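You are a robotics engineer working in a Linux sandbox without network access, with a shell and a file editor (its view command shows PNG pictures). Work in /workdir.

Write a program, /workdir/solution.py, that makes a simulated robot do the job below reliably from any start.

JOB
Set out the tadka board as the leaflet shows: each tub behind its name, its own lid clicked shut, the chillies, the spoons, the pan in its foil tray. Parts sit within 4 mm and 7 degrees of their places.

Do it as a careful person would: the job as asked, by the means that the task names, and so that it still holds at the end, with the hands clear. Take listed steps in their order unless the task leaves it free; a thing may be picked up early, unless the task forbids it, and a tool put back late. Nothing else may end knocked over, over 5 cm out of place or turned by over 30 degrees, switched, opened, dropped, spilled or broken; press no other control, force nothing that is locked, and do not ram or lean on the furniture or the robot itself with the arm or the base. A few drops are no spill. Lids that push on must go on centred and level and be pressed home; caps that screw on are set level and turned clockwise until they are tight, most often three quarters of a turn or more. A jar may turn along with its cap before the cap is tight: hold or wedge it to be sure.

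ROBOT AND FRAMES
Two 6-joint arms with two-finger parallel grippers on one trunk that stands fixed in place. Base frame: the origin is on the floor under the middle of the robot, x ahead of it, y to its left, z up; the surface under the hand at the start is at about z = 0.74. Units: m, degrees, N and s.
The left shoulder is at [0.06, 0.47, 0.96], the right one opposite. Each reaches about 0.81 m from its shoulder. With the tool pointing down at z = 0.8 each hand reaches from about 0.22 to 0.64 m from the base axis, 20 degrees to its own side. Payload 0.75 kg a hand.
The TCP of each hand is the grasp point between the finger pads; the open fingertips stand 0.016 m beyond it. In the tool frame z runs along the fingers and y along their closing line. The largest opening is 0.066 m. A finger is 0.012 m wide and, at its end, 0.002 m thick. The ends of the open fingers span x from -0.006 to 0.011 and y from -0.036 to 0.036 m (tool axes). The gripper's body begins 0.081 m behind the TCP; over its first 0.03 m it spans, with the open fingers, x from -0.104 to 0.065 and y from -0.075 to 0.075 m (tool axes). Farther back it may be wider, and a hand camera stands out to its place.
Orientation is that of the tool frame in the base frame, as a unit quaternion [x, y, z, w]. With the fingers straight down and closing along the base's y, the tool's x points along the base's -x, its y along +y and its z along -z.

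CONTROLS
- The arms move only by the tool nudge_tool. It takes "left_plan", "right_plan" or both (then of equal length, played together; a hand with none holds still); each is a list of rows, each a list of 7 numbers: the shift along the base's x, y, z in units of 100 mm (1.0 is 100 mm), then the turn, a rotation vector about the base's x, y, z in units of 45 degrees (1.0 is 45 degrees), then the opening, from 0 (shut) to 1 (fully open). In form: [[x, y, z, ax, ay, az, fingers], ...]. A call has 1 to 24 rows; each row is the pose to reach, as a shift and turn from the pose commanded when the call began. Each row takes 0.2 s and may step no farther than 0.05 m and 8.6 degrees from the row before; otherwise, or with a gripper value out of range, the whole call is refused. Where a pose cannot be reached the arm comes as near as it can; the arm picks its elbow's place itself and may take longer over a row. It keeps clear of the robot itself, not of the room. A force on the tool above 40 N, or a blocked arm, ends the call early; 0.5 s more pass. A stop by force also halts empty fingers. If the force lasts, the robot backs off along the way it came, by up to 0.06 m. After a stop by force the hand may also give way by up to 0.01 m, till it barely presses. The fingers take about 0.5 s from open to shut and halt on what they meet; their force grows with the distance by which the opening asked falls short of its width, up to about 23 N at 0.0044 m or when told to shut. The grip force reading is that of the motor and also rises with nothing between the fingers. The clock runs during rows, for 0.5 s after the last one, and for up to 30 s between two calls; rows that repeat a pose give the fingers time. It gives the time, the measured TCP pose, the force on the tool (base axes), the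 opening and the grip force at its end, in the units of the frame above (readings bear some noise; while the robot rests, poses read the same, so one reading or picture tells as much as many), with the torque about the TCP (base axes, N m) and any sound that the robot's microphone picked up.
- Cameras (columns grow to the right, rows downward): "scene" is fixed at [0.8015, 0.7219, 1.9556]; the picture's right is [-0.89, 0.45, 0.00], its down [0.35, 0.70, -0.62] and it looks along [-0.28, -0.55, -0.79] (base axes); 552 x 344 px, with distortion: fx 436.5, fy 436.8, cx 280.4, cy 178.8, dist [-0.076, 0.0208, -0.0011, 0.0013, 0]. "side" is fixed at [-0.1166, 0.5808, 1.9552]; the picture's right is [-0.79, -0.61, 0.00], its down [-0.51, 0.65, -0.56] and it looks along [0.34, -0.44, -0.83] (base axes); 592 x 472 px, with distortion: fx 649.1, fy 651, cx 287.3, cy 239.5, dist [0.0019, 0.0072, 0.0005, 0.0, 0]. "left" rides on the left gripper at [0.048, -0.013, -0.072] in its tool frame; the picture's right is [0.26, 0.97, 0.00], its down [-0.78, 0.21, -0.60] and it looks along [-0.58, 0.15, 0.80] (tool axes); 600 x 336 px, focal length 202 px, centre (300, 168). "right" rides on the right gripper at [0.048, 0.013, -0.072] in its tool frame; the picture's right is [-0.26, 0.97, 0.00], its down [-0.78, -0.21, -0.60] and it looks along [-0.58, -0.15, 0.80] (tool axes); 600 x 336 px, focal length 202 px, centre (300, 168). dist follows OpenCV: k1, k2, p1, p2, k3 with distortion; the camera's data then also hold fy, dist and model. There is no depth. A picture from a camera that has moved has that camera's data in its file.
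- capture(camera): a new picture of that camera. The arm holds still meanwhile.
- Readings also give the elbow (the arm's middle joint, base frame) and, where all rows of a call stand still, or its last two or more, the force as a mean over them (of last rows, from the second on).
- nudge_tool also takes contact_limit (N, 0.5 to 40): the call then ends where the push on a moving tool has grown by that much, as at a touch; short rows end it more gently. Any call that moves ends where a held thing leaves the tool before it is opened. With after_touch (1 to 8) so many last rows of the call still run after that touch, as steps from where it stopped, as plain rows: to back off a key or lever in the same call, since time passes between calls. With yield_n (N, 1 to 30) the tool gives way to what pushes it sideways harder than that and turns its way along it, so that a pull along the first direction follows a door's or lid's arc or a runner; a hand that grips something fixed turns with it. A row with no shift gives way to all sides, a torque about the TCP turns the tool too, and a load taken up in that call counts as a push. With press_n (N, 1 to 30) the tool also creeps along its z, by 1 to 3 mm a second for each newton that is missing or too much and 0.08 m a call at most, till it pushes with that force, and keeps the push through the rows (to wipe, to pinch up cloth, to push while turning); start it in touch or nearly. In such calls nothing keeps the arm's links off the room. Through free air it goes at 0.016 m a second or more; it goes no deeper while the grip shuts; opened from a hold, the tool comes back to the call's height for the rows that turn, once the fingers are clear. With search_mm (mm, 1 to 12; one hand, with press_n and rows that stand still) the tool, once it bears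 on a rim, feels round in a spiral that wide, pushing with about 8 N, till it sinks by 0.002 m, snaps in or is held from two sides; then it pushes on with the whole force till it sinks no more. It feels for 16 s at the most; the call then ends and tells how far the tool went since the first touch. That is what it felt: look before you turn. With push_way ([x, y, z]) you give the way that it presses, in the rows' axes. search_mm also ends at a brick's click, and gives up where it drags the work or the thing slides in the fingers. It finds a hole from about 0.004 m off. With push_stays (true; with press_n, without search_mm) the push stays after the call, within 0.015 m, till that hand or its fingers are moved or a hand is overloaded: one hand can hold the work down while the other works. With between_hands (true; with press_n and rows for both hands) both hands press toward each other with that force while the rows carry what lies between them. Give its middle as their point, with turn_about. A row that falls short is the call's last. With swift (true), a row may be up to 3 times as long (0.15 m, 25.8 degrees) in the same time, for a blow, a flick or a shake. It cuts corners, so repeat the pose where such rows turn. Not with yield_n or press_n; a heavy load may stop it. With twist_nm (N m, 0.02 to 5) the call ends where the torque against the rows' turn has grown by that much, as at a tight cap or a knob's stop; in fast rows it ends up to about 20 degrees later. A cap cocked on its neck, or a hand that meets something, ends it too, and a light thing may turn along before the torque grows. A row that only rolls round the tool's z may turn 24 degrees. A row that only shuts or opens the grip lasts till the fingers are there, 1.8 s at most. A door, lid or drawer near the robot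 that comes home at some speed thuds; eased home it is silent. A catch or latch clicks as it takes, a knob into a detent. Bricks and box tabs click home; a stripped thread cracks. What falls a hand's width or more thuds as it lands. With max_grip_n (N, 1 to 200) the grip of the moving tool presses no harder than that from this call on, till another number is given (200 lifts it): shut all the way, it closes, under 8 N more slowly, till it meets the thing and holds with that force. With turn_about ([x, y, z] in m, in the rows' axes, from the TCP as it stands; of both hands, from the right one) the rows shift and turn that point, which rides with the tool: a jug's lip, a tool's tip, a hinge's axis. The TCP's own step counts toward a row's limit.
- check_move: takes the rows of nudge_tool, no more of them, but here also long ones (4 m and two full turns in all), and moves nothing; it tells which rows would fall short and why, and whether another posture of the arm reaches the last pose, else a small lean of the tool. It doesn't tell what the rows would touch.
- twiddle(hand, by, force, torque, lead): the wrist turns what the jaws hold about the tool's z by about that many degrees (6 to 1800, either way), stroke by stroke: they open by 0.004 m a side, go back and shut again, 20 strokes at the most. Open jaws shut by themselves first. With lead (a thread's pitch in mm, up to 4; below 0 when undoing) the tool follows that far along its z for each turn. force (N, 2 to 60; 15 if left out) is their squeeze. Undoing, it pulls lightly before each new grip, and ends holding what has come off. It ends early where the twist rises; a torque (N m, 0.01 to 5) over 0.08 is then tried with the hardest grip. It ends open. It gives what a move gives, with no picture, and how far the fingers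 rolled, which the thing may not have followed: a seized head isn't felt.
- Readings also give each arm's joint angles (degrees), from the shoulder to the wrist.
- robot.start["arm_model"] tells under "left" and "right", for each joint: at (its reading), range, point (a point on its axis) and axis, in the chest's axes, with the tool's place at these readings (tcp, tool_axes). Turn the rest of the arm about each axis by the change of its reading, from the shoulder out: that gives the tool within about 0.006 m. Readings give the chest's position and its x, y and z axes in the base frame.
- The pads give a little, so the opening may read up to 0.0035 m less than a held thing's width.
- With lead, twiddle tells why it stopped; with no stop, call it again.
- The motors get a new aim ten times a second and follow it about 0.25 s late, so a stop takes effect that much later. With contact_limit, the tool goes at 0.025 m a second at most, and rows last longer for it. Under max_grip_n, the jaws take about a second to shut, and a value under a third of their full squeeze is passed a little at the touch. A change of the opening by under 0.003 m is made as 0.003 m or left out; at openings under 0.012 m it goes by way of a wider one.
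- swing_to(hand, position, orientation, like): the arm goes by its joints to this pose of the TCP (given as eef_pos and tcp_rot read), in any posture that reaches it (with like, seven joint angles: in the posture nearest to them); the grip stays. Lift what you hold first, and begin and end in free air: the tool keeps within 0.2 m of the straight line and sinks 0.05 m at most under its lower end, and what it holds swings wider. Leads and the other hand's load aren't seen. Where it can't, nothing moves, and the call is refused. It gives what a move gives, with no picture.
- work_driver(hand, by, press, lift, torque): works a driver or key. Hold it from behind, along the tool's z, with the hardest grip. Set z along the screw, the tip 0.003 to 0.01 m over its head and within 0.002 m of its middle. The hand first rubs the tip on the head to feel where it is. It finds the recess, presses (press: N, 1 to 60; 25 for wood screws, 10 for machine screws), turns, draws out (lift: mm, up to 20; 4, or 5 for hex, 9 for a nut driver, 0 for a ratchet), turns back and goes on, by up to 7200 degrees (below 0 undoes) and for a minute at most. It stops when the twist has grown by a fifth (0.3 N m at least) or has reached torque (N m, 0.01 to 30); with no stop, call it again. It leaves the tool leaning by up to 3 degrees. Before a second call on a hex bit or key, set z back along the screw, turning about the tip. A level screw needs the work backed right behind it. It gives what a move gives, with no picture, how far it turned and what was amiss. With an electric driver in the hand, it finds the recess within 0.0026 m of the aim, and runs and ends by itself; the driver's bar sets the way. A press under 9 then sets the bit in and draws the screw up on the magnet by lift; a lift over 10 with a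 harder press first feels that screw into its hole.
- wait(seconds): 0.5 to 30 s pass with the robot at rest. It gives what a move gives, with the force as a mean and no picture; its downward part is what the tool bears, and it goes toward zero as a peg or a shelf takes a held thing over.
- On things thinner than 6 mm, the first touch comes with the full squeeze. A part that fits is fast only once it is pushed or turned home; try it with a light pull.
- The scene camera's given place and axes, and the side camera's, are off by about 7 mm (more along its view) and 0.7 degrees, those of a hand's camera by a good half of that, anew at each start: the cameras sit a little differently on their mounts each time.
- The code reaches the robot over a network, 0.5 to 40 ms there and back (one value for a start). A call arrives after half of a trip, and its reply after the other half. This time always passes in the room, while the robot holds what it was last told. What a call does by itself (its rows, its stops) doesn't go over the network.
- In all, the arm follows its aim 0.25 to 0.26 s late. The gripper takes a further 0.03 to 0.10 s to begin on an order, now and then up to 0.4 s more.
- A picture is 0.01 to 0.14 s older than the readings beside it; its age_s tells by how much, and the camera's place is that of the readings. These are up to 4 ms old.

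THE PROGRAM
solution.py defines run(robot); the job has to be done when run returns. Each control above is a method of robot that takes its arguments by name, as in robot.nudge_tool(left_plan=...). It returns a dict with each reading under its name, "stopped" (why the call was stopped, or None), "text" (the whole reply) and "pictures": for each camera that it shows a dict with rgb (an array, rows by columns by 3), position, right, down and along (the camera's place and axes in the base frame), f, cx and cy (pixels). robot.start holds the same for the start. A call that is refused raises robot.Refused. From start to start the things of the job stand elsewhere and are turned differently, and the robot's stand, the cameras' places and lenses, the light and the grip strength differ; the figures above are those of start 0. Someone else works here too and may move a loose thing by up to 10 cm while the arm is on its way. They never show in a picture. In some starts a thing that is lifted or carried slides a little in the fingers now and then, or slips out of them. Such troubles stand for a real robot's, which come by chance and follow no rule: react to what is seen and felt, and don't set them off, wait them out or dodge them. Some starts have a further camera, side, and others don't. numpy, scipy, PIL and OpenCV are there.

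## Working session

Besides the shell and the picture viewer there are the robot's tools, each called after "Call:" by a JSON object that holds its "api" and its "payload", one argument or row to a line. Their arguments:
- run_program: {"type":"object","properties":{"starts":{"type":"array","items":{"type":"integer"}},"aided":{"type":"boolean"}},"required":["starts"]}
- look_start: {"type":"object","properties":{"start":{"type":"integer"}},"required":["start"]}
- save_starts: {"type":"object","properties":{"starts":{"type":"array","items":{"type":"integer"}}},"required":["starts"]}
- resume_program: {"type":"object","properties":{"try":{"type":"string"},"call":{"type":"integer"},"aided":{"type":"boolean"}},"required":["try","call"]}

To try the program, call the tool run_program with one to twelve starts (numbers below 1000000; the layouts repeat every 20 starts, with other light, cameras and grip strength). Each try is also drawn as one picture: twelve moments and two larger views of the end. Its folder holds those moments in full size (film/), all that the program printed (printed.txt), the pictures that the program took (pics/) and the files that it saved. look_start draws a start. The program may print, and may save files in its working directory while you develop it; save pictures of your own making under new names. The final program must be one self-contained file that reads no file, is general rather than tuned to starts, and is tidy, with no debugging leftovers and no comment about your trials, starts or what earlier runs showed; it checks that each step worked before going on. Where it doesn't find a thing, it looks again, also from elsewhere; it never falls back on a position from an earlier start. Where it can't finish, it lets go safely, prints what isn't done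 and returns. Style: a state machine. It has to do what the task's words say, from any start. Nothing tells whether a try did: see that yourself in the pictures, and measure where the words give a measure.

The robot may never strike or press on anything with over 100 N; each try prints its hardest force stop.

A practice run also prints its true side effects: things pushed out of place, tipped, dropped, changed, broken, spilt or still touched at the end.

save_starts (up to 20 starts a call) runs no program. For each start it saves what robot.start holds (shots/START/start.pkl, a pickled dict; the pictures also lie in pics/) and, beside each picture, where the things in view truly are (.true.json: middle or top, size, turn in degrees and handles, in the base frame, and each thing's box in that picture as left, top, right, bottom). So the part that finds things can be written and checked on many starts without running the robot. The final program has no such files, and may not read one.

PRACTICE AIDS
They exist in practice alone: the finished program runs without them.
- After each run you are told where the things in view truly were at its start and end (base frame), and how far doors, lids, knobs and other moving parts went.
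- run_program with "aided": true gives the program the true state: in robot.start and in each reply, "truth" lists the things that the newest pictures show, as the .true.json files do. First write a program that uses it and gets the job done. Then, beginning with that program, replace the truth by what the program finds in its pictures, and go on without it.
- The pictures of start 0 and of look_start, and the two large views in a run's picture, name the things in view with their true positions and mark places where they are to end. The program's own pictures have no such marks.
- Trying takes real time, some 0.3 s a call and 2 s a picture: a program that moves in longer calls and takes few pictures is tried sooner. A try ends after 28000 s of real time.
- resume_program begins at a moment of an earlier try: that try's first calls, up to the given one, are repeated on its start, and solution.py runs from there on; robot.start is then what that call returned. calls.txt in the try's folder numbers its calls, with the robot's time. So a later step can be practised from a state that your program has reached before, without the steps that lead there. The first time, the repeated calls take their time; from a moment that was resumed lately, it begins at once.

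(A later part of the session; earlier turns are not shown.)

```bash
cd /workdir; cat src/60_job.py
```

```text
# ----------------------------------------------------------------------------------------------
# The job, as a state machine.
# ----------------------------------------------------------------------------------------------
class State(enum.Enum):
    SURVEY = "look over the table, calibrate the arms and find the things"
    BRING_BOARD = "slide the board to where both hands reach it well"
    CHOOSE = "take up the next part of the leaflet"
    FIND = "look for a part that is not where it was thought to be"
    PLAN = "choose the hand, the grasp and the way"
    APPROACH = "go over the part and look at it from close by"
    GRASP = "take the part"
    CARRY = "bring it over its place"
    SET_DOWN = "lower it into its place and let go"
    PRESS = "press a lid till it clicks"
    ALIGN = "turn a shut tub till its label faces the front"
    COAX = "work the foil tray down into its recess"
    CHECK = "see that the part sits where it should"
    INSPECT = "look the whole board over"
    RECOVER = "come to a safe stand after a setback"
    UNTANGLE = "swing the arms out of a posture that they can't leave otherwise"
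    FINISH = "take the hands away and report"
    END = "nothing more"


# Places of the right tool (x, y, z, heading, lean) that between them show its half of the table.
LOOKOUTS = ((0.37, -0.11, 1.00, 20, 10), (0.43, -0.09, 0.94, 80, 15), (0.41, -0.15, 0.93, -20, 30),
            (0.47, -0.11, 0.93, 45, 25), (0.31, -0.33, 0.97, 0, 5), (0.42, -0.33, 0.96, 0, 15),
            (0.54, -0.33, 0.96, 0, 20), (0.51, -0.43, 0.96, 80, 15), (0.51, -0.27, 0.96, -70, 15),
            (0.55, -0.31, 0.96, 140, 5))
PARKED = (0.30, -0.40, 1.05, -20, 0)
PRESS_FORCES, PRESS_GAPE = (10, 16, 22, 28, 34), 20 * MM
POKE_FORCE = 1.0
NUDGES = np.array([(0, 0), (0, 1.2), (0, -1.2), (0, 2.4), (0, -2.4), (1.6, 0), (-1.6, 0), (0, 3.6), (0, -3.6)]) * MM
MOST_TRIES = 9


def mirrored(hand, x, y, z, heading, lean):
    side = -SIDES[hand]
    return pose((x, side * y, z), tool_rotation(side * heading * DEG, lean * DEG))


class Job:
    def __init__(self, robot):
        self.robot = robot
        self.calibration = Calibration(robot.start)
        self.arms = [Arm(robot, hand, self.calibration) for hand in SIDES]
        self.scene = Scene(self.calibration)
        self.part = self.transfer = self.held = self.taken = None
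        self.tries = collections.Counter()

    def run(self):
        state = State.SURVEY
        while state is not State.END:
            try:
                state = getattr(self, state.name.lower())()
            except (Setback, self.robot.Refused) as setback:
                print(f"Setback on trying to {state.value} ({self.part.name if self.part else 'board'}): {setback}")
                self.tries[State.RECOVER] += 1
                state = self.after_setback(state, setback)

    def after_setback(self, state, setback):
        if state is State.FINISH:
            return State.END
        if self.tries[State.RECOVER] > 60:
            return State.FINISH
        if state is State.RECOVER:
            return State.UNTANGLE
        only_shifted = isinstance(setback, Slip) and self.held is not None and self.holds()
        return State.CARRY if only_shifted else State.RECOVER

    # Moving and looking -----------------------------------------------------------------------
    def way(self, arm, target):
        carried = [] if self.held is None else [self.part]
        load = apply(self.held, self.part.load) if carried else ()
        solids = self.scene.supports() + self.scene.obstacles(*carried)
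        return route(arm, arm.tool, target, solids, max(arm.width, arm.opening), load)

    def travel(self, arm, target):
        arm.limber_up()
        way = self.way(arm, target)
        if way is None:
            raise Setback("there is no clear way")
        arm.move(*way, stride=0.035 if self.held is None else 0.025)

    def park(self, *arms):
        for arm in arms:
            target = mirrored(arm.hand, *PARKED)
            if norm(arm.tool[:3, 3] - target[:3, 3]) > 0.03:
                self.travel(arm, target)

    def take_turn(self, arm):
        """Gives the table to this arm, with its fingers open."""
        self.park(*(other for other in self.arms if other is not arm))
        arm.opening = FULL_OPENING

    def look(self, arm):
        view = arm.view(arm.picture(), arm.q)
        self.scene.watch_board(view)
        return view

    def viewer(self, point):
        """The arm that is at work, or else the nearer one."""
        return self.transfer.arm if self.transfer else min(self.arms, key=lambda arm: norm(point - shoulder(arm.hand)))

    def look_at(self, point, heading, distance=0.2, leans=(20, 35, 5)):
        """A view of the point from as near this heading as it can be had: a list of one or none."""
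        arm = self.viewer(point)
        self.take_turn(arm)
        for turn, lean in itertools.product((0, 20, -20, 40, -40, 60, -60), leans):
            tool = viewpoint(point, heading + turn * DEG, lean * DEG, distance)
            if slack(arm.joints(tool)) > 12 * DEG and self.way(arm, tool):
                self.travel(arm, tool)
                return [self.look(arm)]
        return []

    def side_views(self, part):
        """Views of the whole part from two sides."""
        point, distance = (apply(part.place, 0.02 * UP), 0.19) if part.large else (part.centre, 0.17)
        outward = math.atan2(*(point - shoulder(self.viewer(point).hand))[1::-1])
        return [view for side in (-1, 1) for view in self.look_at(point, outward + side * 45 * DEG, distance, (20, 30, 5))]

    def tour(self):
        """Views of the whole table, each time from somewhat other places."""
        self.tries[State.SURVEY] += 1
        offset = 0.03 * min(1, self.tries[State.SURVEY] - 1) * bearings(2.4 * self.tries[State.SURVEY])
        views = []
        for arm in sorted(self.arms, key=lambda arm: -norm(arm.tool[:3, 3] - mirrored(arm.hand, *PARKED)[:3, 3])):
            self.take_turn(arm)
            shots = []
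            for lookout in LOOKOUTS:
                tool = shifted(mirrored(arm.hand, *lookout), offset)
                while slack(arm.joints(tool)) < 10 * DEG and tool[0, 3] > 0.3:
                    tool = shifted(tool, 0.01 * unit((shoulder(arm.hand) - tool[:3, 3]) * (1, 1, 0)))
                if self.way(arm, tool):
                    self.travel(arm, tool)
                    shots.append((arm.picture(), arm.q))
            if self.tries[State.SURVEY] == 1:
                arm.calibrate_mount([picture for picture, _ in shots])
            for shot in shots:
                views.append(arm.view(*shot))
                self.scene.watch_board(views[-1])
        for view in views:
            view.camera = self.calibration.camera(view.hand, view.q)
        return views

    # Holding a part ---------------------------------------------------------------------------
    def holds(self):
        arm, part = self.transfer.arm, self.part
        least, most = max(0.4 * part.girth, part.girth - 6 * MM), min(part.gape - 4 * MM, part.girth + 9 * MM)
        return arm.grip > 0.6 and least < arm.width < most

    def way_in(self, nudge=(0.0, 0.0)):
        """The tool's poses on the held part's way into its target."""
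        if not self.holds():
            raise Setback("it has slipped out")
        target = self.scene.board.place @ shifted(self.transfer.target, (*nudge, 0))
        return target @ np.array(self.part.way_in(self.transfer.target)) @ inverse(self.held)

    def see_held(self, lifted=True):
        """Looks how the part lies in the fingers now."""
        arm, part = self.transfer.arm, self.part
        part.place = arm.tool @ self.held
        view = self.look(arm)
        tool, tip = arm.tool, apply(arm.tool, FINGERTIP)
        guesses, leeway = part.in_grip(tool, tool @ self.taken, lifted)
        fit = max((fit_outline([view], part.shape, guess, leeway, tip, 20, tries=3) for guess in guesses),
                  key=lambda fit: fit.merit)
        if fit.share > 0.6 and fit.seen > 12:
            self.held = inverse(tool) @ fit.place
            if isinstance(part, Tub):
                turn = part.label_turn(fit.place, [view], [])
                if part.legible and abs(turn) < 25 * DEG:
                    self.held = self.held @ pose(rotation=rot_z(turn))

    def lower(self, nudge):
        """Lowers the part till it is in or stands on something; gives its height over its target."""
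        arm = self.transfer.arm
        tools = self.way_in(nudge)
        sunk = 0.0
        for tool, most_over in zip(tools[1:], itertools.chain([self.part.first_touch], itertools.repeat(8 * MM))):
            for _ in range(4):
                with contextlib.suppress(Slip):
                    arm.move(raised(tool, sunk), stride=0.007, free=False)
                    break
                sunk = 0.0
            if not self.holds():
                return 0.0
            over = arm.tool[2, 3] - tool[2, 3]
            if over > most_over:
                break
            sunk = max(0.0, sunk - 0.7 * over)
        return arm.tool[2, 3] - tools[-1][2, 3] + self.part.drop

    def let_go(self, arm, gape):
        """Opens the fingers, but not so far that they wedge between other things, and draws them back."""
        arm.set_opening(gape, rows=2)
        self.held = None
        if arm.width < gape - 4 * MM:
            arm.set_opening(max(0.0, arm.width - 3 * MM))
        self.calibration.loosen_board(0.5 * MM)
        arm.move(*(arm.within_reach(backed(arm.tool, length)) for length in (0.015, STANDOFF)), stride=0.02)

    def in_place(self, part):
        """Tells whether the part sits well; after several tries, whether it sits well enough."""
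        return part.sits(self.scene.board.place, strict=self.tries[part] < 3 and self.tries[part, State.COAX] < 6)

    def examine(self, part, views, second_look=True):
        """Fits a part where it was left, with more views if it seems gone or amiss; tells whether it is there."""
        scene, left_at, was_in_place = self.scene, part.place, self.in_place(part)
        found = scene.refit(part, views)
        if second_look and (not found or was_in_place and not self.in_place(part)):
            part.place = left_at
            views = self.side_views(part)[::-1] + views
            found = scene.refit(part, views)
        if not found:
            part.lose()
            return False
        tub = part.base if isinstance(part, Lid) and part.shut else part
        if isinstance(tub, Tub) and not tub.legible and scene.on_board(tub.place):
            scene.refit(part, self.look_at(tub.centre, yaw_of(tub.place) + math.pi / 2, 0.15, (30, 40, 20)) + views)
        return True

    def label_askew(self, part, most=3.5 * DEG):
        """By how much the tub under a shut lid has to be turned back; 0 if it stands well enough."""
        if not (isinstance(part, Lid) and part.shut and self.tries[part, State.ALIGN] < 4):
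            return 0.0
        turn = wrap(yaw_of(self.scene.board.place) - yaw_of(part.base.place))
        return turn * (abs(turn) > most)

    def reach_round(self, arm, tool, gape):
        arm.set_opening(gape)
        arm.move(backed(tool, 0.022), tool, stride=0.015, free=False)
        blocked = (inverse(tool) @ arm.tool)[2, 3] < -5 * MM
        if blocked or not (arm.settle(tool, 1.6 * MM, 2 * MM, 2) or arm.settle(tool, 3 * MM, 3.5 * MM, 1)):
            raise Setback("the fingers did not get round it")

    def lift(self, tool):
        """Lifts the held part a little; a spoon that sticks in its slot is put back."""
        arm, before = self.transfer.arm, self.transfer.arm.tool
        with contextlib.suppress(Slip):
            arm.move(raised(tool, 0.02), stride=0.012, free=False)
        rise, pull = arm.tool[2, 3] - before[2, 3], -arm.reply[arm.hand + "_contact_force"][2]
        if isinstance(self.part, Spoon) and rise < 13 * MM and pull > 5.5:
            with contextlib.suppress(Slip):
                arm.move(before, stride=0.008, free=False)
            self.held = None
            raise Setback("it sticks in its slot")

    # The states -------------------------------------------------------------------------------
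    def survey(self):
        views = self.tour()
        if self.scene.board.place is None:
            return State.SURVEY if self.tries[State.SURVEY] < 3 else State.FINISH
        self.scene.search_all(views)
        self.scene.fence_off()
        return State.CHOOSE

    def bring_board(self):
        self.tries[State.BRING_BOARD] += 1
        board, planner = self.scene.board, BoardPlanner(self.scene, self.arms)
        way = planner.way()
        grips = way and planner.grips(way)
        if not grips:
            self.tries[State.BRING_BOARD] = MOST_TRIES
            return State.CHOOSE
        grasps, way = grips
        self.take_turn(self.arms[0])
        for arm, grasp in zip(self.arms, grasps):
            arm.opening = FULL_OPENING
            self.travel(arm, backed(board.place @ grasp, STANDOFF))
            self.look(arm)
        if norm(twist_between(way[0], board.place)[3:]) > 8 * MM:
            return State.CHOOSE
        for arm, grasp in zip(self.arms, grasps):
            arm.set_opening(board.gape)
            arm.move(board.place @ grasp, stride=0.015, free=False)
            if not arm.settle(board.place @ grasp, 3.5 * MM, 3.5 * MM, tries=3):
                raise Setback("the fingers did not get round its wall")
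        for arm in self.arms:
            arm.set_opening(0.0, rows=2, max_grip_n=30)
            if arm.width < 3 * MM:
                raise Setback("the fingers missed its wall")
        grasps = [inverse(way[0]) @ arm.tool for arm in self.arms]
        move_together(self.arms, [np.array(way[1:]) @ grasp for grasp in grasps])
        for arm in self.arms:
            arm.relax()
        felt = blend(*(arm.tool @ inverse(grasp) for arm, grasp in zip(self.arms, grasps)), 0.5)
        self.calibration.loosen_board(8 * MM, felt)
        self.scene.board_moved(self.calibration.board)
        for arm in self.arms:
            arm.set_opening(board.gape, rows=2)
        for arm in self.arms:
            self.let_go(arm, board.gape)
            arm.set_opening(FULL_OPENING)
            self.look(arm)
        self.park(*self.arms[1:])
        self.look_at(board.place[:3, 3] + (0, 0.02, 0), -50 * DEG, 0.26)
        return State.CHOOSE

    def open_parts(self):
        """The parts of the leaflet's first unfinished step that can still be done."""
        for step in self.scene.steps:
            parts = [part for part in step if not part.done and self.tries[part] < MOST_TRIES
                     and (part.base is None or part.base.done)]
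            if parts:
                return parts
        return []

    def choose(self):
        self.transfer = self.part = None
        for thing in (*self.scene.parts, self.scene.holder):
            if thing.place is None and self.tries[thing, State.FIND] < 3:
                self.part = thing
                return State.FIND
        if self.tries[State.BRING_BOARD] < 5 and not any(part.done for part in self.scene.parts):
            return State.BRING_BOARD
        parts = self.open_parts()
        if not parts:
            return State.INSPECT
        self.part = min(parts, key=lambda part: self.tries[part, State.PLAN])
        if self.part.place is None:
            self.tries[self.part] = MOST_TRIES
            return State.CHOOSE
        return State.PLAN

    def find(self):
        thing = self.part
        self.tries[thing, State.FIND] += 1
        if thing.last_seen is not None:
            views, area = [], area_round(thing.last_seen, 0.15)
            for heading in (0, 70, -70):
                views += self.look_at(thing.last_seen, heading * DEG, 0.27)
            self.scene.search(thing, views, area)
            thing.last_seen = None
        else:
            self.scene.search_all(self.tour())
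        if thing.place is not None:
            self.tries[thing, State.FIND] = 0
        return State.CHOOSE

    def plan(self):
        self.tries[self.part, State.PLAN] += 1
        if self.tries[self.part] >= MOST_TRIES or self.tries[self.part, State.PLAN] > 3 * MOST_TRIES:
            self.tries[self.part] = MOST_TRIES
            return State.CHOOSE
        self.transfer = Planner(self.scene, self.arms, self.part).plan()
        if self.transfer is None:
            if self.tries[self.part] % 3 == 1:
                self.part.lose()
            raise Setback("no grasp will do")
        return State.APPROACH

    def approach(self):
        arm, part, scene = self.transfer.arm, self.part, self.scene
        planned = part.place
        views = self.side_views(part) if part.large else []
        self.take_turn(arm)
        self.travel(arm, backed(part.place @ self.transfer.grasp, STANDOFF))
        views.insert(0, self.look(arm))
        if not scene.refit(part, views):
            part.lose()
            return State.CHOOSE
        if self.in_place(part) or part.jammed(scene.board.place) and not self.tries[part, State.COAX]:
            return State.CHECK
        if not scene.check_neighbours(part, views[0]):
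            return State.CHOOSE
        change = twist_between(planned, part.place)
        as_planned = norm(change[3:]) < 8 * MM and norm(change[:3]) < 10 * DEG
        tool = part.place @ self.transfer.grasp
        clear = ease(arm, tool[None], part.gape, [], scene.obstacles(part, part.base)).any()
        return State.GRASP if as_planned and clear else State.PLAN

    def grasp(self):
        arm, part, grasp = self.transfer.arm, self.part, self.transfer.grasp
        self.tries[part] += 1
        self.tries[part, State.COAX] = 0
        tool = part.place @ grasp
        self.reach_round(arm, tool, part.gape)
        part.take(arm)
        if isinstance(part, Foil) and arm.width > part.FACET_WIDTH and self.tries[part, State.GRASP] % 4 < 3:
            self.tries[part, State.GRASP] += 1
            self.tries[part] -= 1
            self.let_go(arm, part.gape)
            part.place = part.place @ pose(rotation=rot_z(part.FACET_STEP))
            return State.PLAN
        self.tries[part, State.GRASP] = 0
        if not self.holds() or abs(arm.width - part.girth) > part.girth_range:
            raise Setback("the fingers missed it")
        off = twist_between(np.eye(4), inverse(arm.tool) @ tool) * (0, 1, 0, 1, 0, 1)
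        self.held = self.taken = twisted(inverse(grasp), off, np.zeros(3))
        if len(part.swivels) > 1:
            self.see_held(lifted=False)
            self.taken, part.place = self.held, arm.tool @ self.held
        self.transfer.origin = inverse(self.scene.board.place) @ part.place
        self.lift(tool)
        return State.CARRY

    def carry(self):
        self.travel(self.transfer.arm, raised(self.way_in()[0], 12 * MM))
        return State.SET_DOWN

    def set_down(self):
        arm, part = self.transfer.arm, self.part
        for nudge in NUDGES:
            for _ in range(3):
                self.see_held()
                above = self.way_in(nudge)[0]
                near = norm(twist_between(arm.tool, above)[3:]) < 3 * MM
                arm.settle(above)
                if near:
                    break
            if self.lower(nudge) < part.stuck_above:
                if isinstance(part, Chilli):
                    arm.settle(self.way_in(nudge)[-1], 1.2 * MM, 1.2 * MM, 2)
                part.place = self.scene.board.place @ self.transfer.target
                self.let_go(arm, part.gape)
                return State.CHECK
            arm.move(above, stride=0.008, free=False)
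        raise Setback("it does not go in")

    def press(self):
        arm, lid = self.transfer.arm, self.part
        self.tries[lid] += 1
        top = apply(lid.place, lid.HEIGHT * UP)
        outward = math.atan2(*(top - shoulder(arm.hand))[1::-1])
        turns, leans = np.radians(list(itertools.product((0, 20, -20), (0, 10, 20, 30, 40, 50)))).T
        tools = np.array([pose(top, tool_rotation(outward + turn, lean)) @ pose(-FINGER_EDGES[1])
                          for turn, lean in zip(turns, leans)])
        scores = ease(arm, tools, PRESS_GAPE, [], self.scene.obstacles(lid, lid.base)) * np.exp(-turns ** 2 - leans)
        if not scores.any():
            raise Setback("the fingers can't get at it")
        tool = tools[scores.argmax()]
        arm.opening, arm.clicked = PRESS_GAPE, False
        self.travel(arm, raised(tool, 0.02))
        arm.settle(raised(tool, 6 * MM), 1 * MM, 2 * MM)
        arm.move(raised(tool, -3 * MM), stride=0.006, free=False)
        for force in PRESS_FORCES:
            arm.push_down(tool, force)
            lid.shut = arm.clicked
            if lid.shut:
                break
        arm.move(tool, raised(tool, 0.02), backed(tool, STANDOFF), stride=0.02, free=False)
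        self.calibration.loosen_board(1 * MM)
        lid.place = raised(lid.place, -2 * MM * lid.shut)
        return State.CHECK

    def align(self):
        lid, turn = self.part, self.label_askew(self.part)
        self.tries[lid, State.ALIGN] += 1
        scores = Planner(self.scene, self.arms, lid).eases(lid.place) * lid.liking
        if not scores.any():
            raise Setback("the fingers can't get at it")
        hand, grasp = np.unravel_index(scores.argmax(), scores.shape)
        arm = self.transfer.arm = self.arms[hand]
        self.take_turn(arm)
        self.travel(arm, backed(lid.place @ lid.tools[grasp], STANDOFF))
        self.look(arm)
        self.reach_round(arm, lid.place @ lid.tools[grasp], lid.gape)
        lid.take(arm)
        arm.move(spun(arm.tool, turn, lid.centre), stride=0.005, free=False)
        self.let_go(arm, lid.gape)
        lid.base.place = lid.base.place @ pose(rotation=rot_z(turn))
        return State.CHECK

    def coax(self):
        foil, scene = self.part, self.scene
        self.tries[foil, State.COAX] += 1
        options = [(arm, skew, np.array([foil.poke(side, skew * DEG, self.tries[foil, State.COAX]) for side in foil.POKES]))
                   for arm in self.arms for skew in (0, -15, 15, -30, 30)]
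        scores = [ease(arm, scene.board.place @ pokes[:, -1], 0.0, [], scene.obstacles(foil)).min() / (15 + abs(skew))
                  for arm, skew, pokes in options]
        if not any(scores):
            raise Setback("the fingers can't get at it")
        arm, _, pokes = options[np.argmax(scores)]
        self.transfer.arm = arm
        self.take_turn(arm)
        self.travel(arm, raised(scene.board.place @ pokes[0, 0], 0.04))
        self.look(arm)
        arm.set_opening(0.0, rows=2, max_grip_n=10)
        for above, before, against in scene.board.place @ pokes:
            with contextlib.suppress(Slip):
                arm.move(above, blend(before, above, 0.15), stride=0.012, free=False)
                arm.settle(before, 1.5 * MM, 0.7 * MM, 3)
                arm.move(against, stride=0.003, free=False, push=POKE_FORCE * unit(against[:3, 3] - before[:3, 3]))
            with contextlib.suppress(Slip):
                arm.move(blend(before, above, 0.1), above, stride=0.008, free=False)
        self.calibration.loosen_board(1 * MM)
        arm.move(raised(above, 0.04), stride=0.02)
        return State.CHECK

    def check(self):
        arm, part, scene = self.transfer.arm, self.part, self.scene
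        arm.set_opening(FULL_OPENING)
        views = [self.look(arm)]
        views = (self.side_views(part) if part.large else []) + views
        if not self.examine(part, views, second_look=not part.large):
            return State.CHOOSE
        if not self.in_place(part):
            hopeful = part.jammed(scene.board.place) and self.tries[part, State.COAX] < MOST_TRIES
            return State.COAX if hopeful else State.PLAN
        if isinstance(part, Lid) and not part.shut:
            return State.PRESS if self.tries[part] < MOST_TRIES else State.CHOOSE
        if self.label_askew(part):
            return State.ALIGN
        part.done = True
        return State.CHOOSE

    def inspect(self):
        scene, board = self.scene, self.scene.board.place
        views = []
        for x, y in ((0.074, -0.03), (0.074, 0.06), (-0.073, -0.07), (-0.073, 0.07)):
            views += self.look_at(apply(board, (x, y, 0.02)), yaw_of(board) + math.pi / 2, 0.2, (30, 45, 15))
        self.tries[State.INSPECT] += 1
        covered = [part.base for part in scene.parts if part.done]
        for part in scene.parts:
            if part.done and part not in covered:
                self.tries[part] = 3
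                part.done = self.examine(part, views) and self.in_place(part) and not self.label_askew(part, 6.5 * DEG)
        return State.CHOOSE if self.open_parts() and self.tries[State.INSPECT] < 3 else State.FINISH

    def recover(self):
        part, transfer = self.part, self.transfer
        self.tries[part] += 1
        for arm in self.arms:
            arm.limber_up()
        if self.held is not None:
            if self.holds() and transfer.target is not transfer.origin:
                transfer.target = transfer.origin
                return State.CARRY
            if self.holds():
                self.lower(NUDGES[0])
            part.place, self.held = transfer.arm.tool @ self.held, None
            part.lose()
        for arm in self.arms:
            if arm.tool[2, 3] < 0.9:
                arm.relax()
                self.let_go(arm, min(FULL_OPENING, max(arm.opening, arm.width + 10 * MM)))
        return State.CHOOSE

    def untangle(self):
        for arm in self.arms:
            if arm.tool[2, 3] < 0.95:
                with contextlib.suppress(Setback):
                    arm.send([raised(arm.servo.aim, 0.1)])
                arm.swing_home()
        return State.RECOVER

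    def finish(self):
        for arm in self.arms:
            arm.opening = FULL_OPENING
            self.park(arm)
        return State.END


def run(robot):
    job = Job(robot)
    job.run()
    missing = [part.name for step in job.scene.steps for part in step if not part.done]
    print("Not done: " + ", ".join(missing) if missing else "The tadka board is set out.")
```

```bash
cd /workdir; cat src/26_things.py
```

```text
# ----------------------------------------------------------------------------------------------
# The things. Each has its frame in the middle of its foot, with z up as it stands in its place.
# ----------------------------------------------------------------------------------------------
ALL_ROUND = range(0, 360, 15)
LEANS = (-30, -15, 0, 10, 20, 30, 40)


def rings(*profile, count=48):
    """The cloud of a round body, from pairs of radius and height in mm."""
    around = bearings(np.arange(count) * 2 * math.pi / count)
    return np.vstack([(radius * around + height * UP) * MM for radius, height in profile])


def pod(*stations):
    """A cloud of oval rings across x, from their x, y, half width and half height in mm."""
    angles = np.arange(16) * math.pi / 8
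    return np.vstack([np.c_[np.full(16, x), y + wide * np.cos(angles), 6 + high * np.sin(angles)]
                      for x, y, wide, high in stations]) * MM


def solid_round(cloud):
    """The upright cylinder or the box that holds the cloud."""
    low, high = cloud.min(0), cloud.max(0)
    upright = low[2] == 0 and np.hypot(cloud[:, 0], cloud[:, 1]).max() < high[0] + 0.1 * MM
    return Solid(pose((low + high) / 2 * (1, 1, 0) + low * UP), high - low, upright)


@dataclass
class Grasp:
    """The tool's pose in a thing's frame, and how little that way of taking it is liked."""
    tool: np.ndarray
    cost: float = 0.0


def pinches(point, headings, leans=LEANS, best_lean=15, depth=0.0, cost=0.0):
    """Grasps of a point; lengths are in mm and angles in degrees."""
    return [Grasp(pinch(np.array(point) * MM, heading * DEG, lean * DEG, depth * MM),
                  cost + ((lean - best_lean) / 50) ** 2) for heading in headings for lean in leans]


@dataclass
class Rest:
    """A way to lie: the pose over a point of the support, the yaws to try, and the likely supports."""
    attitude: np.ndarray
    yaws: int
    heights: tuple = (MAT_TOP, TABLE, BOARD_TOP)
    period: float = 2 * math.pi
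    hidden: float = -1.0


class Thing:
    """Something to be seen and kept clear of. `place` is its pose, or None while that is unknown."""
    clouds = ()                                 # its convex pieces
    paint, step, spacing = PLAIN, EITHER, 3 * MM
    rests = (Rest(np.eye(4), 1),)
    typical_eye = UP                            # whence its outline is typical
    grain = 4 * MM                              # the step of a search for it
    leeway = spread([0, 0, 8 * DEG], [4 * MM, 4 * MM, 1.5 * MM])
    least_share = 0.5
    grasps = ()
    seats = ()                                  # ways in which it may sit in its place, in the board's frame
    lookalikes = ()                             # turns, in degrees, that leave most of its outline the same

    def __init__(self, name):
        self.tools = np.array([grasp.tool for grasp in self.grasps])
        self.liking = np.exp([-grasp.cost for grasp in self.grasps])
        self.name, self.place, self.last_seen = name, None, None
        self.body = [solid_round(cloud) for cloud in self.clouds]
        self.points = np.vstack(self.clouds)
        low, high = self.points.min(0), self.points.max(0)
        self.middle, self.reach = (low + high) / 2, norm(high - low) / 2

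    @property
    def centre(self):
        return apply(self.place, self.middle)

    def shape(self, eye):
        return Outline(self.paint).silhouette(self.clouds, eye, self.spacing, self.step)

    def accepts(self, fit):
        return fit.matched > self.least_share * (fit.seen + 10) and fit.painted > 0.35

    def solids(self):
        return [] if self.place is None else [solid.placed(self.place) for solid in self.body]

    def lose(self):
        if self.place is not None:
            self.place, self.last_seen = None, np.r_[self.centre[:2], BOARD_TOP]


class Board(Thing):
    """It is taken by the walls between its holes and its edges."""
    clouds = (lattice((-145, 145), (-130, 130), (-26, 0)), lattice((-135.4, -10.8), (11, 93), (0, 6.2)),
              lattice((-135.3, -10.9), (103, 124.8), (0, 36)))
    rests = (Rest(np.eye(4), 60, (BOARD_TOP,)),)
    grain = 10 * MM
    leeway = spread([3 * DEG, 3 * DEG, 5 * DEG], 10 * MM)
    least_share = 0.6
    grasps = [grasp for point, heading in (((-140.5, -60, -7), 90), ((-73, -126.5, -7), 0),
                                           *(((138.7, y, -7), 90) for y in (-68, 12, 92)),
                                           *(((x, 122.2, -7), 0) for x in (38, 110)))
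              for grasp in pinches(point, (heading, heading + 180))]
    gape = 30 * MM

    def shape(self, eye):
        return board_shape(eye)


class Mat(Thing):
    clouds = (lattice((-160, 160), (-125, 125), (0, 9)),)
    rests = (Rest(np.eye(4), 120, (TABLE,), math.pi),)

    def shape(self, eye):
        return Outline(PALE).rectangle(-0.16, 0.16, -0.125, 0.125, 9 * MM, 8 * MM)


class Holder(Thing):
    clouds = (lattice((-75, 75), (-13, 13), (0, 36)),)
    rests = (Rest(np.eye(4), 60, (MAT_TOP, TABLE), math.pi),)

    def shape(self, eye):
        outline = Outline(PALE).rectangle(-0.075, 0.075, -0.013, 0.013, 36 * MM, self.spacing)
        foot = Outline().rectangle(-0.075, 0.075, -0.013, 0.013, 0, self.spacing)
        facing = ((foot.points - eye) * foot.inward).sum(1) > 0.01
        return outline.add(foot.points[facing], foot.along[facing], foot.inward[facing])


class Part(Thing):
    """A thing that goes on the board: `goal` is its place in the board's frame, `base` what it needs there."""
    girth, gape, squeeze = 0.0, 0.0, 12.0       # its width in the grip, the opening round it, the force
    girth_range = 9 * MM                        # by how much that width differs in a sound grasp
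    socket = HOLE_DEPTH                         # how deep it goes into its place
    first_touch = 8 * MM                        # by how much the hand stays high if it lands on the rim
    stuck_above = 5.5 * MM                      # from what height above its place it counts as not in
    drop = -2 * MM                              # how far above its place the hand aims to let go
    swivels = (0,)                              # by how many degrees the shutting fingers may turn it
    any_yaw = large = False
    tolerance = 2.6 * MM

    def __init__(self, name, goal, base=None):
        super().__init__(name)
        self.goal, self.base = goal, base
        self.load = self.points[::1 + len(self.points) // 70]
        self.done = False

    def take(self, arm):
        arm.set_opening(0.0, rows=2, max_grip_n=self.squeeze)

    def in_grip(self, tool, place, lifted):
        """Guesses at its pose in the fingers that took it at this place, and how far off they may be."""
        if lifted:
            guesses, leeway = [place], spread_along(tool[:3, :3], (1.2, 4, 1.2), (3, 0.6, 3))
        else:
            guesses = [spun(place, turn * DEG, apply(tool, FINGERTIP)) for turn in self.swivels]
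            leeway = spread(0.5 * DEG, np.array([2, 2, 0.5]) * MM)
        leeway[2, 2] += (np.ptp(self.swivels) * DEG / 15) ** 2
        return guesses, leeway

    def grasp_liking(self, target):
        """How well each grasp suits the way into its goal."""
        return np.ones(len(self.tools))

    def way_in(self, target):
        """Its poses, as seen from the target, from just above that down into it."""
        mouth = max(self.drop, self.socket - 5.5 * MM)
        heights = np.linspace(mouth, self.drop, 1 + math.ceil((mouth - self.drop) / (11 * MM)))
        return [pose(height * UP) for height in (self.socket + 4 * MM, *heights)]

    def miss(self, board):
        """How far it is from its goal: sideways, upward and by turn."""
        twist = twist_between(self.goal, inverse(board) @ self.place)
        return norm(twist[3:5]), twist[5], tilt_of(self.place) if self.any_yaw else norm(twist[:3])

    def jammed(self, board):
        return False

    def sits(self, board, strict):
        sideways, upward, turn = self.miss(board)
        return (sideways < (self.tolerance if strict else 3.9 * MM) and abs(upward) < 4 * MM
                and turn < (4.5 if strict else 6.8) * DEG)


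class RoundPart(Part):
    typical_eye = np.array([0.13, 0.0, 0.2])
    leeway = spread(0, [4 * MM, 4 * MM, 1.5 * MM])
    any_yaw = True


class Tub(RoundPart):
    """Its label faces -y. `legible` tells whether the last look showed the label."""
    clouds = (rings((18.6, 0), (20.1, 0.7), (20.75, 2.3), (20.75, 47.7)),)
    AROUND = bearings((np.arange(360) + 90.5) * DEG)
    WALL = 20.75 * MM * AROUND + (8 + 0.5 * np.arange(72))[:, None, None] * MM * UP
    step = RISES
    least_share = 0.42
    grasps = [grasp for heading in ALL_ROUND
              for grasp in pinches((0, 0, 31), [heading], LEANS, 25, 6, wrap((heading - 90) * DEG) ** 2 / 6)]
    girth, gape, squeeze = 41 * MM, 52 * MM, 30.0
    any_yaw = legible = False
    tolerance = 3.5 * MM

    def __init__(self, colour):
        super().__init__(f"{SPICES[colour]} tub", pose((*WELLS[colour], -HOLE_DEPTH)))
        self.colour, self.paint = colour, PAINTS[colour]

    def sits(self, board, strict):
        return super().sits(board, strict) and (self.legible or not strict)

    def pattern(self):
        """How the points of the wall are meant to look: 1 for white, 0 for colour or ink."""
        ink = np.zeros((90, 600), np.uint8)
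        cv2.putText(ink, SPICES[self.colour].upper(), (10, 70), cv2.FONT_HERSHEY_SIMPLEX, 2, 255, 8)
        x, y, wide, high = cv2.boundingRect(ink)
        half = round(32 * high / wide)
        name = cv2.resize(ink[y:y + high, x:x + wide], (100, 2 * half), interpolation=cv2.INTER_AREA)
        pattern = np.full(self.WALL.shape[:2], float(self.colour == "white"))
        pattern[21:51, 123:237] = 1
        pattern[36 - half:36 + half, 130:230] -= name[::-1] / 255
        return pattern

    def label_scores(self, place, view, solids):
        """For each degree of turn, how much the view speaks for the label lying there, or against it."""
        def soften(image, wide, high):
            return gaussian_filter(image, (2 * high, 2.76 * wide), mode=("nearest", "wrap"))

        wall, pattern = apply(place, self.WALL), self.pattern()
        sight = view.eye - wall[36]
        facing = (unit(sight) * (self.AROUND @ place[:3, :3].T)).sum(1)
        pixel, squarest = norm(sight[0]) / view.focal / MM, max(0.2, facing.max())
        weights = view.sees(wall.reshape(-1, 3), solids, 0.0).reshape(pattern.shape)
        weights = weights * np.maximum(0, facing - 0.3 * squarest) * 0.18 / max(pixel, 0.5) ** 2
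        level = np.log(view.sample(view.rgb, view.project(wall)).min(2) + 14)
        detail = np.clip(level - soften(level * weights, 4, 4) / (soften(weights, 4, 4) + 1e-8), -0.6, 0.6)
        model = 0.55 * (soften(pattern, 0.7 * pixel, 0.7 * pixel / squarest) - soften(pattern, 4, 4))
        gains, costs = np.fft.rfft(2 * weights * detail), np.fft.rfft(weights)
        shapes, sizes = np.fft.rfft(model).conj(), np.fft.rfft(model ** 2).conj()
        return np.max([np.fft.irfft((gains * np.roll(shapes, rise, 0) - costs * np.roll(sizes, rise, 0)).sum(0))
                       for rise in range(-6, 7, 2)], 0)

    def label_turn(self, place, views, solids):
        """By how much the tub is turned from this place; an unseen label lies where the views don't reach."""
        scores = sum((self.label_scores(place, view, solids) for view in views), np.zeros(360))
        self.legible = scores.max() > 0.7
        if not self.legible:
            scores = gaussian_filter(scores, 25, mode="wrap") + 0.7 * (np.arange(360) == 0)
        return wrap(scores.argmax() * DEG)


class Lid(RoundPart):
    HEIGHT = 12.8 * MM
    SEAT = 38.3 * MM
    clouds = (rings((23.7, 0), (23.7, 11.6), (23.3, 12.4), (22.5, 12.8)),)
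    step, spacing = RISES, 2.5 * MM
    grasps = pinches((0, 0, 5.5), ALL_ROUND)
    girth, gape, squeeze = 46.5 * MM, 58 * MM, 30.0
    socket, first_touch, stuck_above, drop = 9.5 * MM, 4.2 * MM, 3.8 * MM, -1 * MM

    def __init__(self, tub):
        super().__init__(f"{tub.colour} lid", raised(tub.goal, self.SEAT), tub)
        self.paint, self.shut = tub.paint, False

    def shape(self, eye):
        """Its edge does not show against its own tub."""
        outline = super().shape(eye)
        if self.place is None or self.base.place is None:
            return outline
        tub = self.base.body[0].placed(inverse(self.place) @ self.base.place)
        return outline[~tub.hides(eye, eye + 3 * (outline.points - eye), 0.0)]

    def sits(self, board, strict):
        """Till it is shut it has some play on its tub."""
        sideways, upward, tilt = self.miss(board)
        return sideways < 12 * MM if self.shut else sideways < 4.8 * MM and abs(upward) < 4 * MM and tilt < 8 * DEG


class Chilli(Part):
    """Its tip points along +x. Where there is little room it is taken askew, and may turn in the grip."""
    clouds = (pod((-29.5, 3.4, 1.8, 1.7), (-28, 3.1, 5, 3.8), (-19, 1.1, 7.3, 4.8)),
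              pod((-21, 1.2, 6.7, 4.5), (-12, 0.2, 9.6, 5.2), (-6, -0.5, 8.1, 5.2), (-1, -0.7, 5.8, 5)),
              pod((-3, -0.7, 5.8, 5), (8, -0.2, 8, 5), (18, 0.9, 5.3, 4.1), (30, 2.8, 0.9, 0.4)))
    paint, step, spacing = PAINTS["maroon"], RISES, 2.2 * MM
    rests = (Rest(np.eye(4), 24),)
    swivels = range(-54, 55, 9)
    grasps = [grasp for skew in (0, -12, 12, -24, 24, -36, 36)
              for grasp in pinches((-10, 0, 5), (skew, 180 + skew), cost=math.sqrt(abs(skew) / 25))]
    girth, gape, squeeze = 18.2 * MM, 36 * MM, 4.0
    socket, stuck_above, drop = TRAY_TOP - TRAY_FLOOR + 1 * MM, 9 * MM, 3.5 * MM

    def __init__(self, name, groove):
        super().__init__(name, pose((groove, GROOVE_Y, TRAY_FLOOR), rot_z(math.pi / 2)))


class Spoon(Part):
    """Its hollow faces -y. It is taken by the edges of its handle, with the fingers leaning clear of its bowl."""
    spacing = 2.2 * MM
    typical_eye = np.array([0.0, -1.0, 0.1])
    leeway = spread([1.5 * DEG, 1.5 * DEG, 5 * DEG], [4 * MM, 4 * MM, 1.5 * MM])
    grasps = (pinches((0, 0, 47), [90], (31, 33), 45, 2, 0.3) + pinches((0, 0, 53), [90], (37, 41, 45, 55, 65), 45, 4)
              + pinches((0, 0, 66), [90], (47, 55, 65, 80, 95, 110, 125), 45, 4, 0.15))
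    girth, gape, squeeze = 10 * MM, 19 * MM, 30.0
    girth_range = 1.7 * MM
    socket, first_touch, drop = RAIL_TOP - SLOT_FLOOR, 4 * MM, -1 * MM
    tolerance = 3.5 * MM

    def __init__(self, name, slot, length, radius, depth):
        self.bowl = pose((0, -0.7 * MM, (length - radius) * MM), rot_x(-math.pi / 2))
        self.radius = radius * MM
        cap = rings(*[(radius * math.cos(a), depth * math.sin(a)) for a in np.arange(5) * 21 * DEG], count=24)
        handle = [lattice((-half, half), (-1, 1), [z])
                  for half, z in ((5.8, 0), (6, 33), (4.2, length - 2 * radius + 1))]
        self.clouds = (np.vstack(handle), apply(self.bowl, cap))
        standing = Rest(pose((0, 0, 4 * MM), rot_z(math.pi)), 6, (MAT_TOP,), math.pi, hidden=36 * MM)
        face_up = pose((0, 0, 1 * MM), rot_x(math.atan2(depth - 1.7, length - radius) - math.pi / 2))
        face_down = pose((0, 0, 1.7 * MM), rot_z(math.pi) @ rot_x(math.pi / 2))
        self.rests = (standing, *(Rest(shifted(attitude, [0, -self.bowl[2, 3], 0]), 48)
                                  for attitude in (face_up, face_down)))
        super().__init__(name, pose((slot, SLOT_Y, SLOT_FLOOR)))
        self.body[1] = Solid(self.bowl, np.array([2 * radius, 2 * radius, depth]) * MM, True)

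    def shape(self, eye):
        count = round(5 * self.radius / self.spacing) if eye[1] < 0 else 0
        hollow = Outline(Paint(contrast=0.08)).arc((0, 0, 0), self.radius, count, FALLS).placed(self.bowl)
        return hollow.silhouette(self.clouds, eye, self.spacing)

    def miss(self, board):
        """Its turn about the handle is left to the slot."""
        sideways, upward, turn = super().miss(board)
        return sideways, upward, tilt_of(self.place) if turn < 20 * DEG else turn


class Foil(RoundPart):
    """It is taken by a facet of its wall, gently. It fits its recess so tightly that it jams at a slant
    on its way in. So it is set down with a chosen side low, and that side is then poked from within."""
    clouds = (rings((60.5, 0), (60.5, 27)),)
    grasps = [Grasp(spun(grasp.tool, turn * DEG, np.zeros(3)), grasp.cost)
              for turn in np.arange(16) * 22.5 for grasp in pinches((59, 0, 16.5), (-90, 90), best_lean=25)]
    girth, gape, squeeze, drop = 2.8 * MM, 24 * MM, 5.0, 1 * MM
    FACET_WIDTH, FACET_STEP = 3.35 * MM, 7.5 * DEG
    LOW_SIDE = 225 * DEG
    POKES = LOW_SIDE + np.radians([0, 30, 0, 25, 10])
    large = True
    tolerance = 3.3 * MM

    def __init__(self):
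        super().__init__("foil tray", pose((*FOIL_SEAT, -HOLE_DEPTH)))
        self.seats = [self.goal, raised(self.goal, 10 * MM)]
        lows = self.LOW_SIDE + np.radians([0, 20, -20, 45, -45, 90, -90, 135, -135, 180])
        self.seats += [self.goal @ self.dipped(low, tilt, shift, 0) for low in lows
                       for tilt, shift in ((5.5, 0), (7.5, -2), (9.5, -4), (11, -10))]

    @staticmethod
    def dipped(side, tilt, shift, height):
        """Its pose with the edge on one side lowest, at this height and this far beyond its place."""
        low = bearings(side)
        return twisted(np.eye(4), np.r_[np.cross(UP, low) * tilt * DEG, (low * shift + UP * height) * MM], 0.06 * low)

    def take(self, arm):
        arm.nip(self.squeeze)

    def in_grip(self, tool, place, lifted):
        """It droops, and it swings sideways as its wall lines up with the fingers."""
        tip = apply(tool, FINGERTIP)
        near = unit(tip - place[:3, 3] - place[:3, 2] * ((tip - place[:3, 3]) @ place[:3, 2]))
        along = np.cross(place[:3, 2], near)
        guesses = [twisted(place, np.r_[-along * droop * DEG, along * swing * MM], tip)
                   for droop in (0, 3, 6) for swing in (-5, 0, 5)]
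        return guesses, spread_along(np.array([near, along, place[:3, 2]]).T, (3, 3, 0.01), (1.2, 3, 2.5))

    def grasp_liking(self, target):
        """It is best held at the side that is to be low, and else close to that."""
        sides = unit(self.tools[:, :2] @ np.r_[FINGERTIP, 1]) @ target[:2, :2].T
        off = np.abs(wrap(np.arctan2(sides[:, 1], sides[:, 0]) - self.LOW_SIDE))
        return np.exp(-off / (35 * DEG)) * (off < 50 * DEG)

    def way_in(self, target):
        if norm(target[:3, 3] - self.goal[:3, 3]) > 1 * MM:
            return super().way_in(target)
        return [self.dipped(self.LOW_SIDE - yaw_of(target), 5, -4, height) for height in (24, 10, self.drop / MM)]

    def poke(self, side, skew, tries):
        """The shut fingers' poses above the wall's foot, before it and against it, in the board's frame.
        The lower they push, the better it works, so they go a little nearer to the floor at each try."""
        out = bearings(side)
        rotation = from_rotvec(np.cross(out, UP) * (14 * DEG + abs(skew) / 3)) @ tool_rotation(side + math.pi + skew, 0)
        height = max(4.8, 7.5 - 0.7 * tries) + 6 * (1 - math.cos(side - self.LOW_SIDE)) + abs(skew) / (35 * DEG)
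        return np.array([self.goal @ pose((radius * out + level * UP) * MM, rotation) @ pose(-FINGER_EDGES[1])
                         for radius, level in ((46, 24), (51, height), (58.7, height))])

    def sits(self, board, strict):
        _, upward, tilt = self.miss(board)
        return super().sits(board, strict) and upward + 0.06 * tilt < (5.5 if strict else 7.5) * MM

    def jammed(self, board):
        """Tells whether its low side is in the recess, where it can be poked."""
        place = inverse(board @ self.goal) @ self.place
        return norm(place[:2, 3]) < 12 * MM and apply(place, 0.06 * bearings(self.LOW_SIDE))[2] < 5.5 * MM

    def shape(self, eye):
        outline = Outline(PALE).arc((0, 0, 27.6 * MM), 60.2 * MM, 96)
        toward = math.atan2(eye[1], eye[0])
        outline.arc((0, 0, 5.5 * MM), 59 * MM, 30, middle=toward + math.pi, span=2.4)
        if math.hypot(eye[0], eye[1]) > 0.08:
            outline.arc((0, 0, 0), 59.6 * MM, 16, middle=toward, span=1.3)
        return outline


class Pan(Part):
    """Its handle points along +x."""
    clouds = (rings((47, 0), (53, 8), (53, 37)),
              np.vstack([lattice((70, 146), (-8.2, 8.2), (31, 43)), lattice((70, 146), (-10.2, 10.2), (33, 41))]))
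    rests = (Rest(np.eye(4), 36),)
    lookalikes = range(8, 360, 8)
    grain = 6 * MM
    grasps = pinches((80, 0, 35), (0, 180), depth=3)
    girth, gape, squeeze = 21.5 * MM, 36 * MM, 30.0
    socket = 27 * MM
    large = True
    tolerance = 2.3 * MM

    def __init__(self, foil):
        super().__init__("pan", raised(foil.goal, 4.5 * MM) @ pose(rotation=rot_z(-math.pi / 2)), foil)

    def shape(self, eye):
        rim = Outline().arc((0, 0, 36.7 * MM), 50.4 * MM, 90, FALLS)
        return rim.silhouette(self.clouds[1:], eye, self.spacing, FALLS)
```

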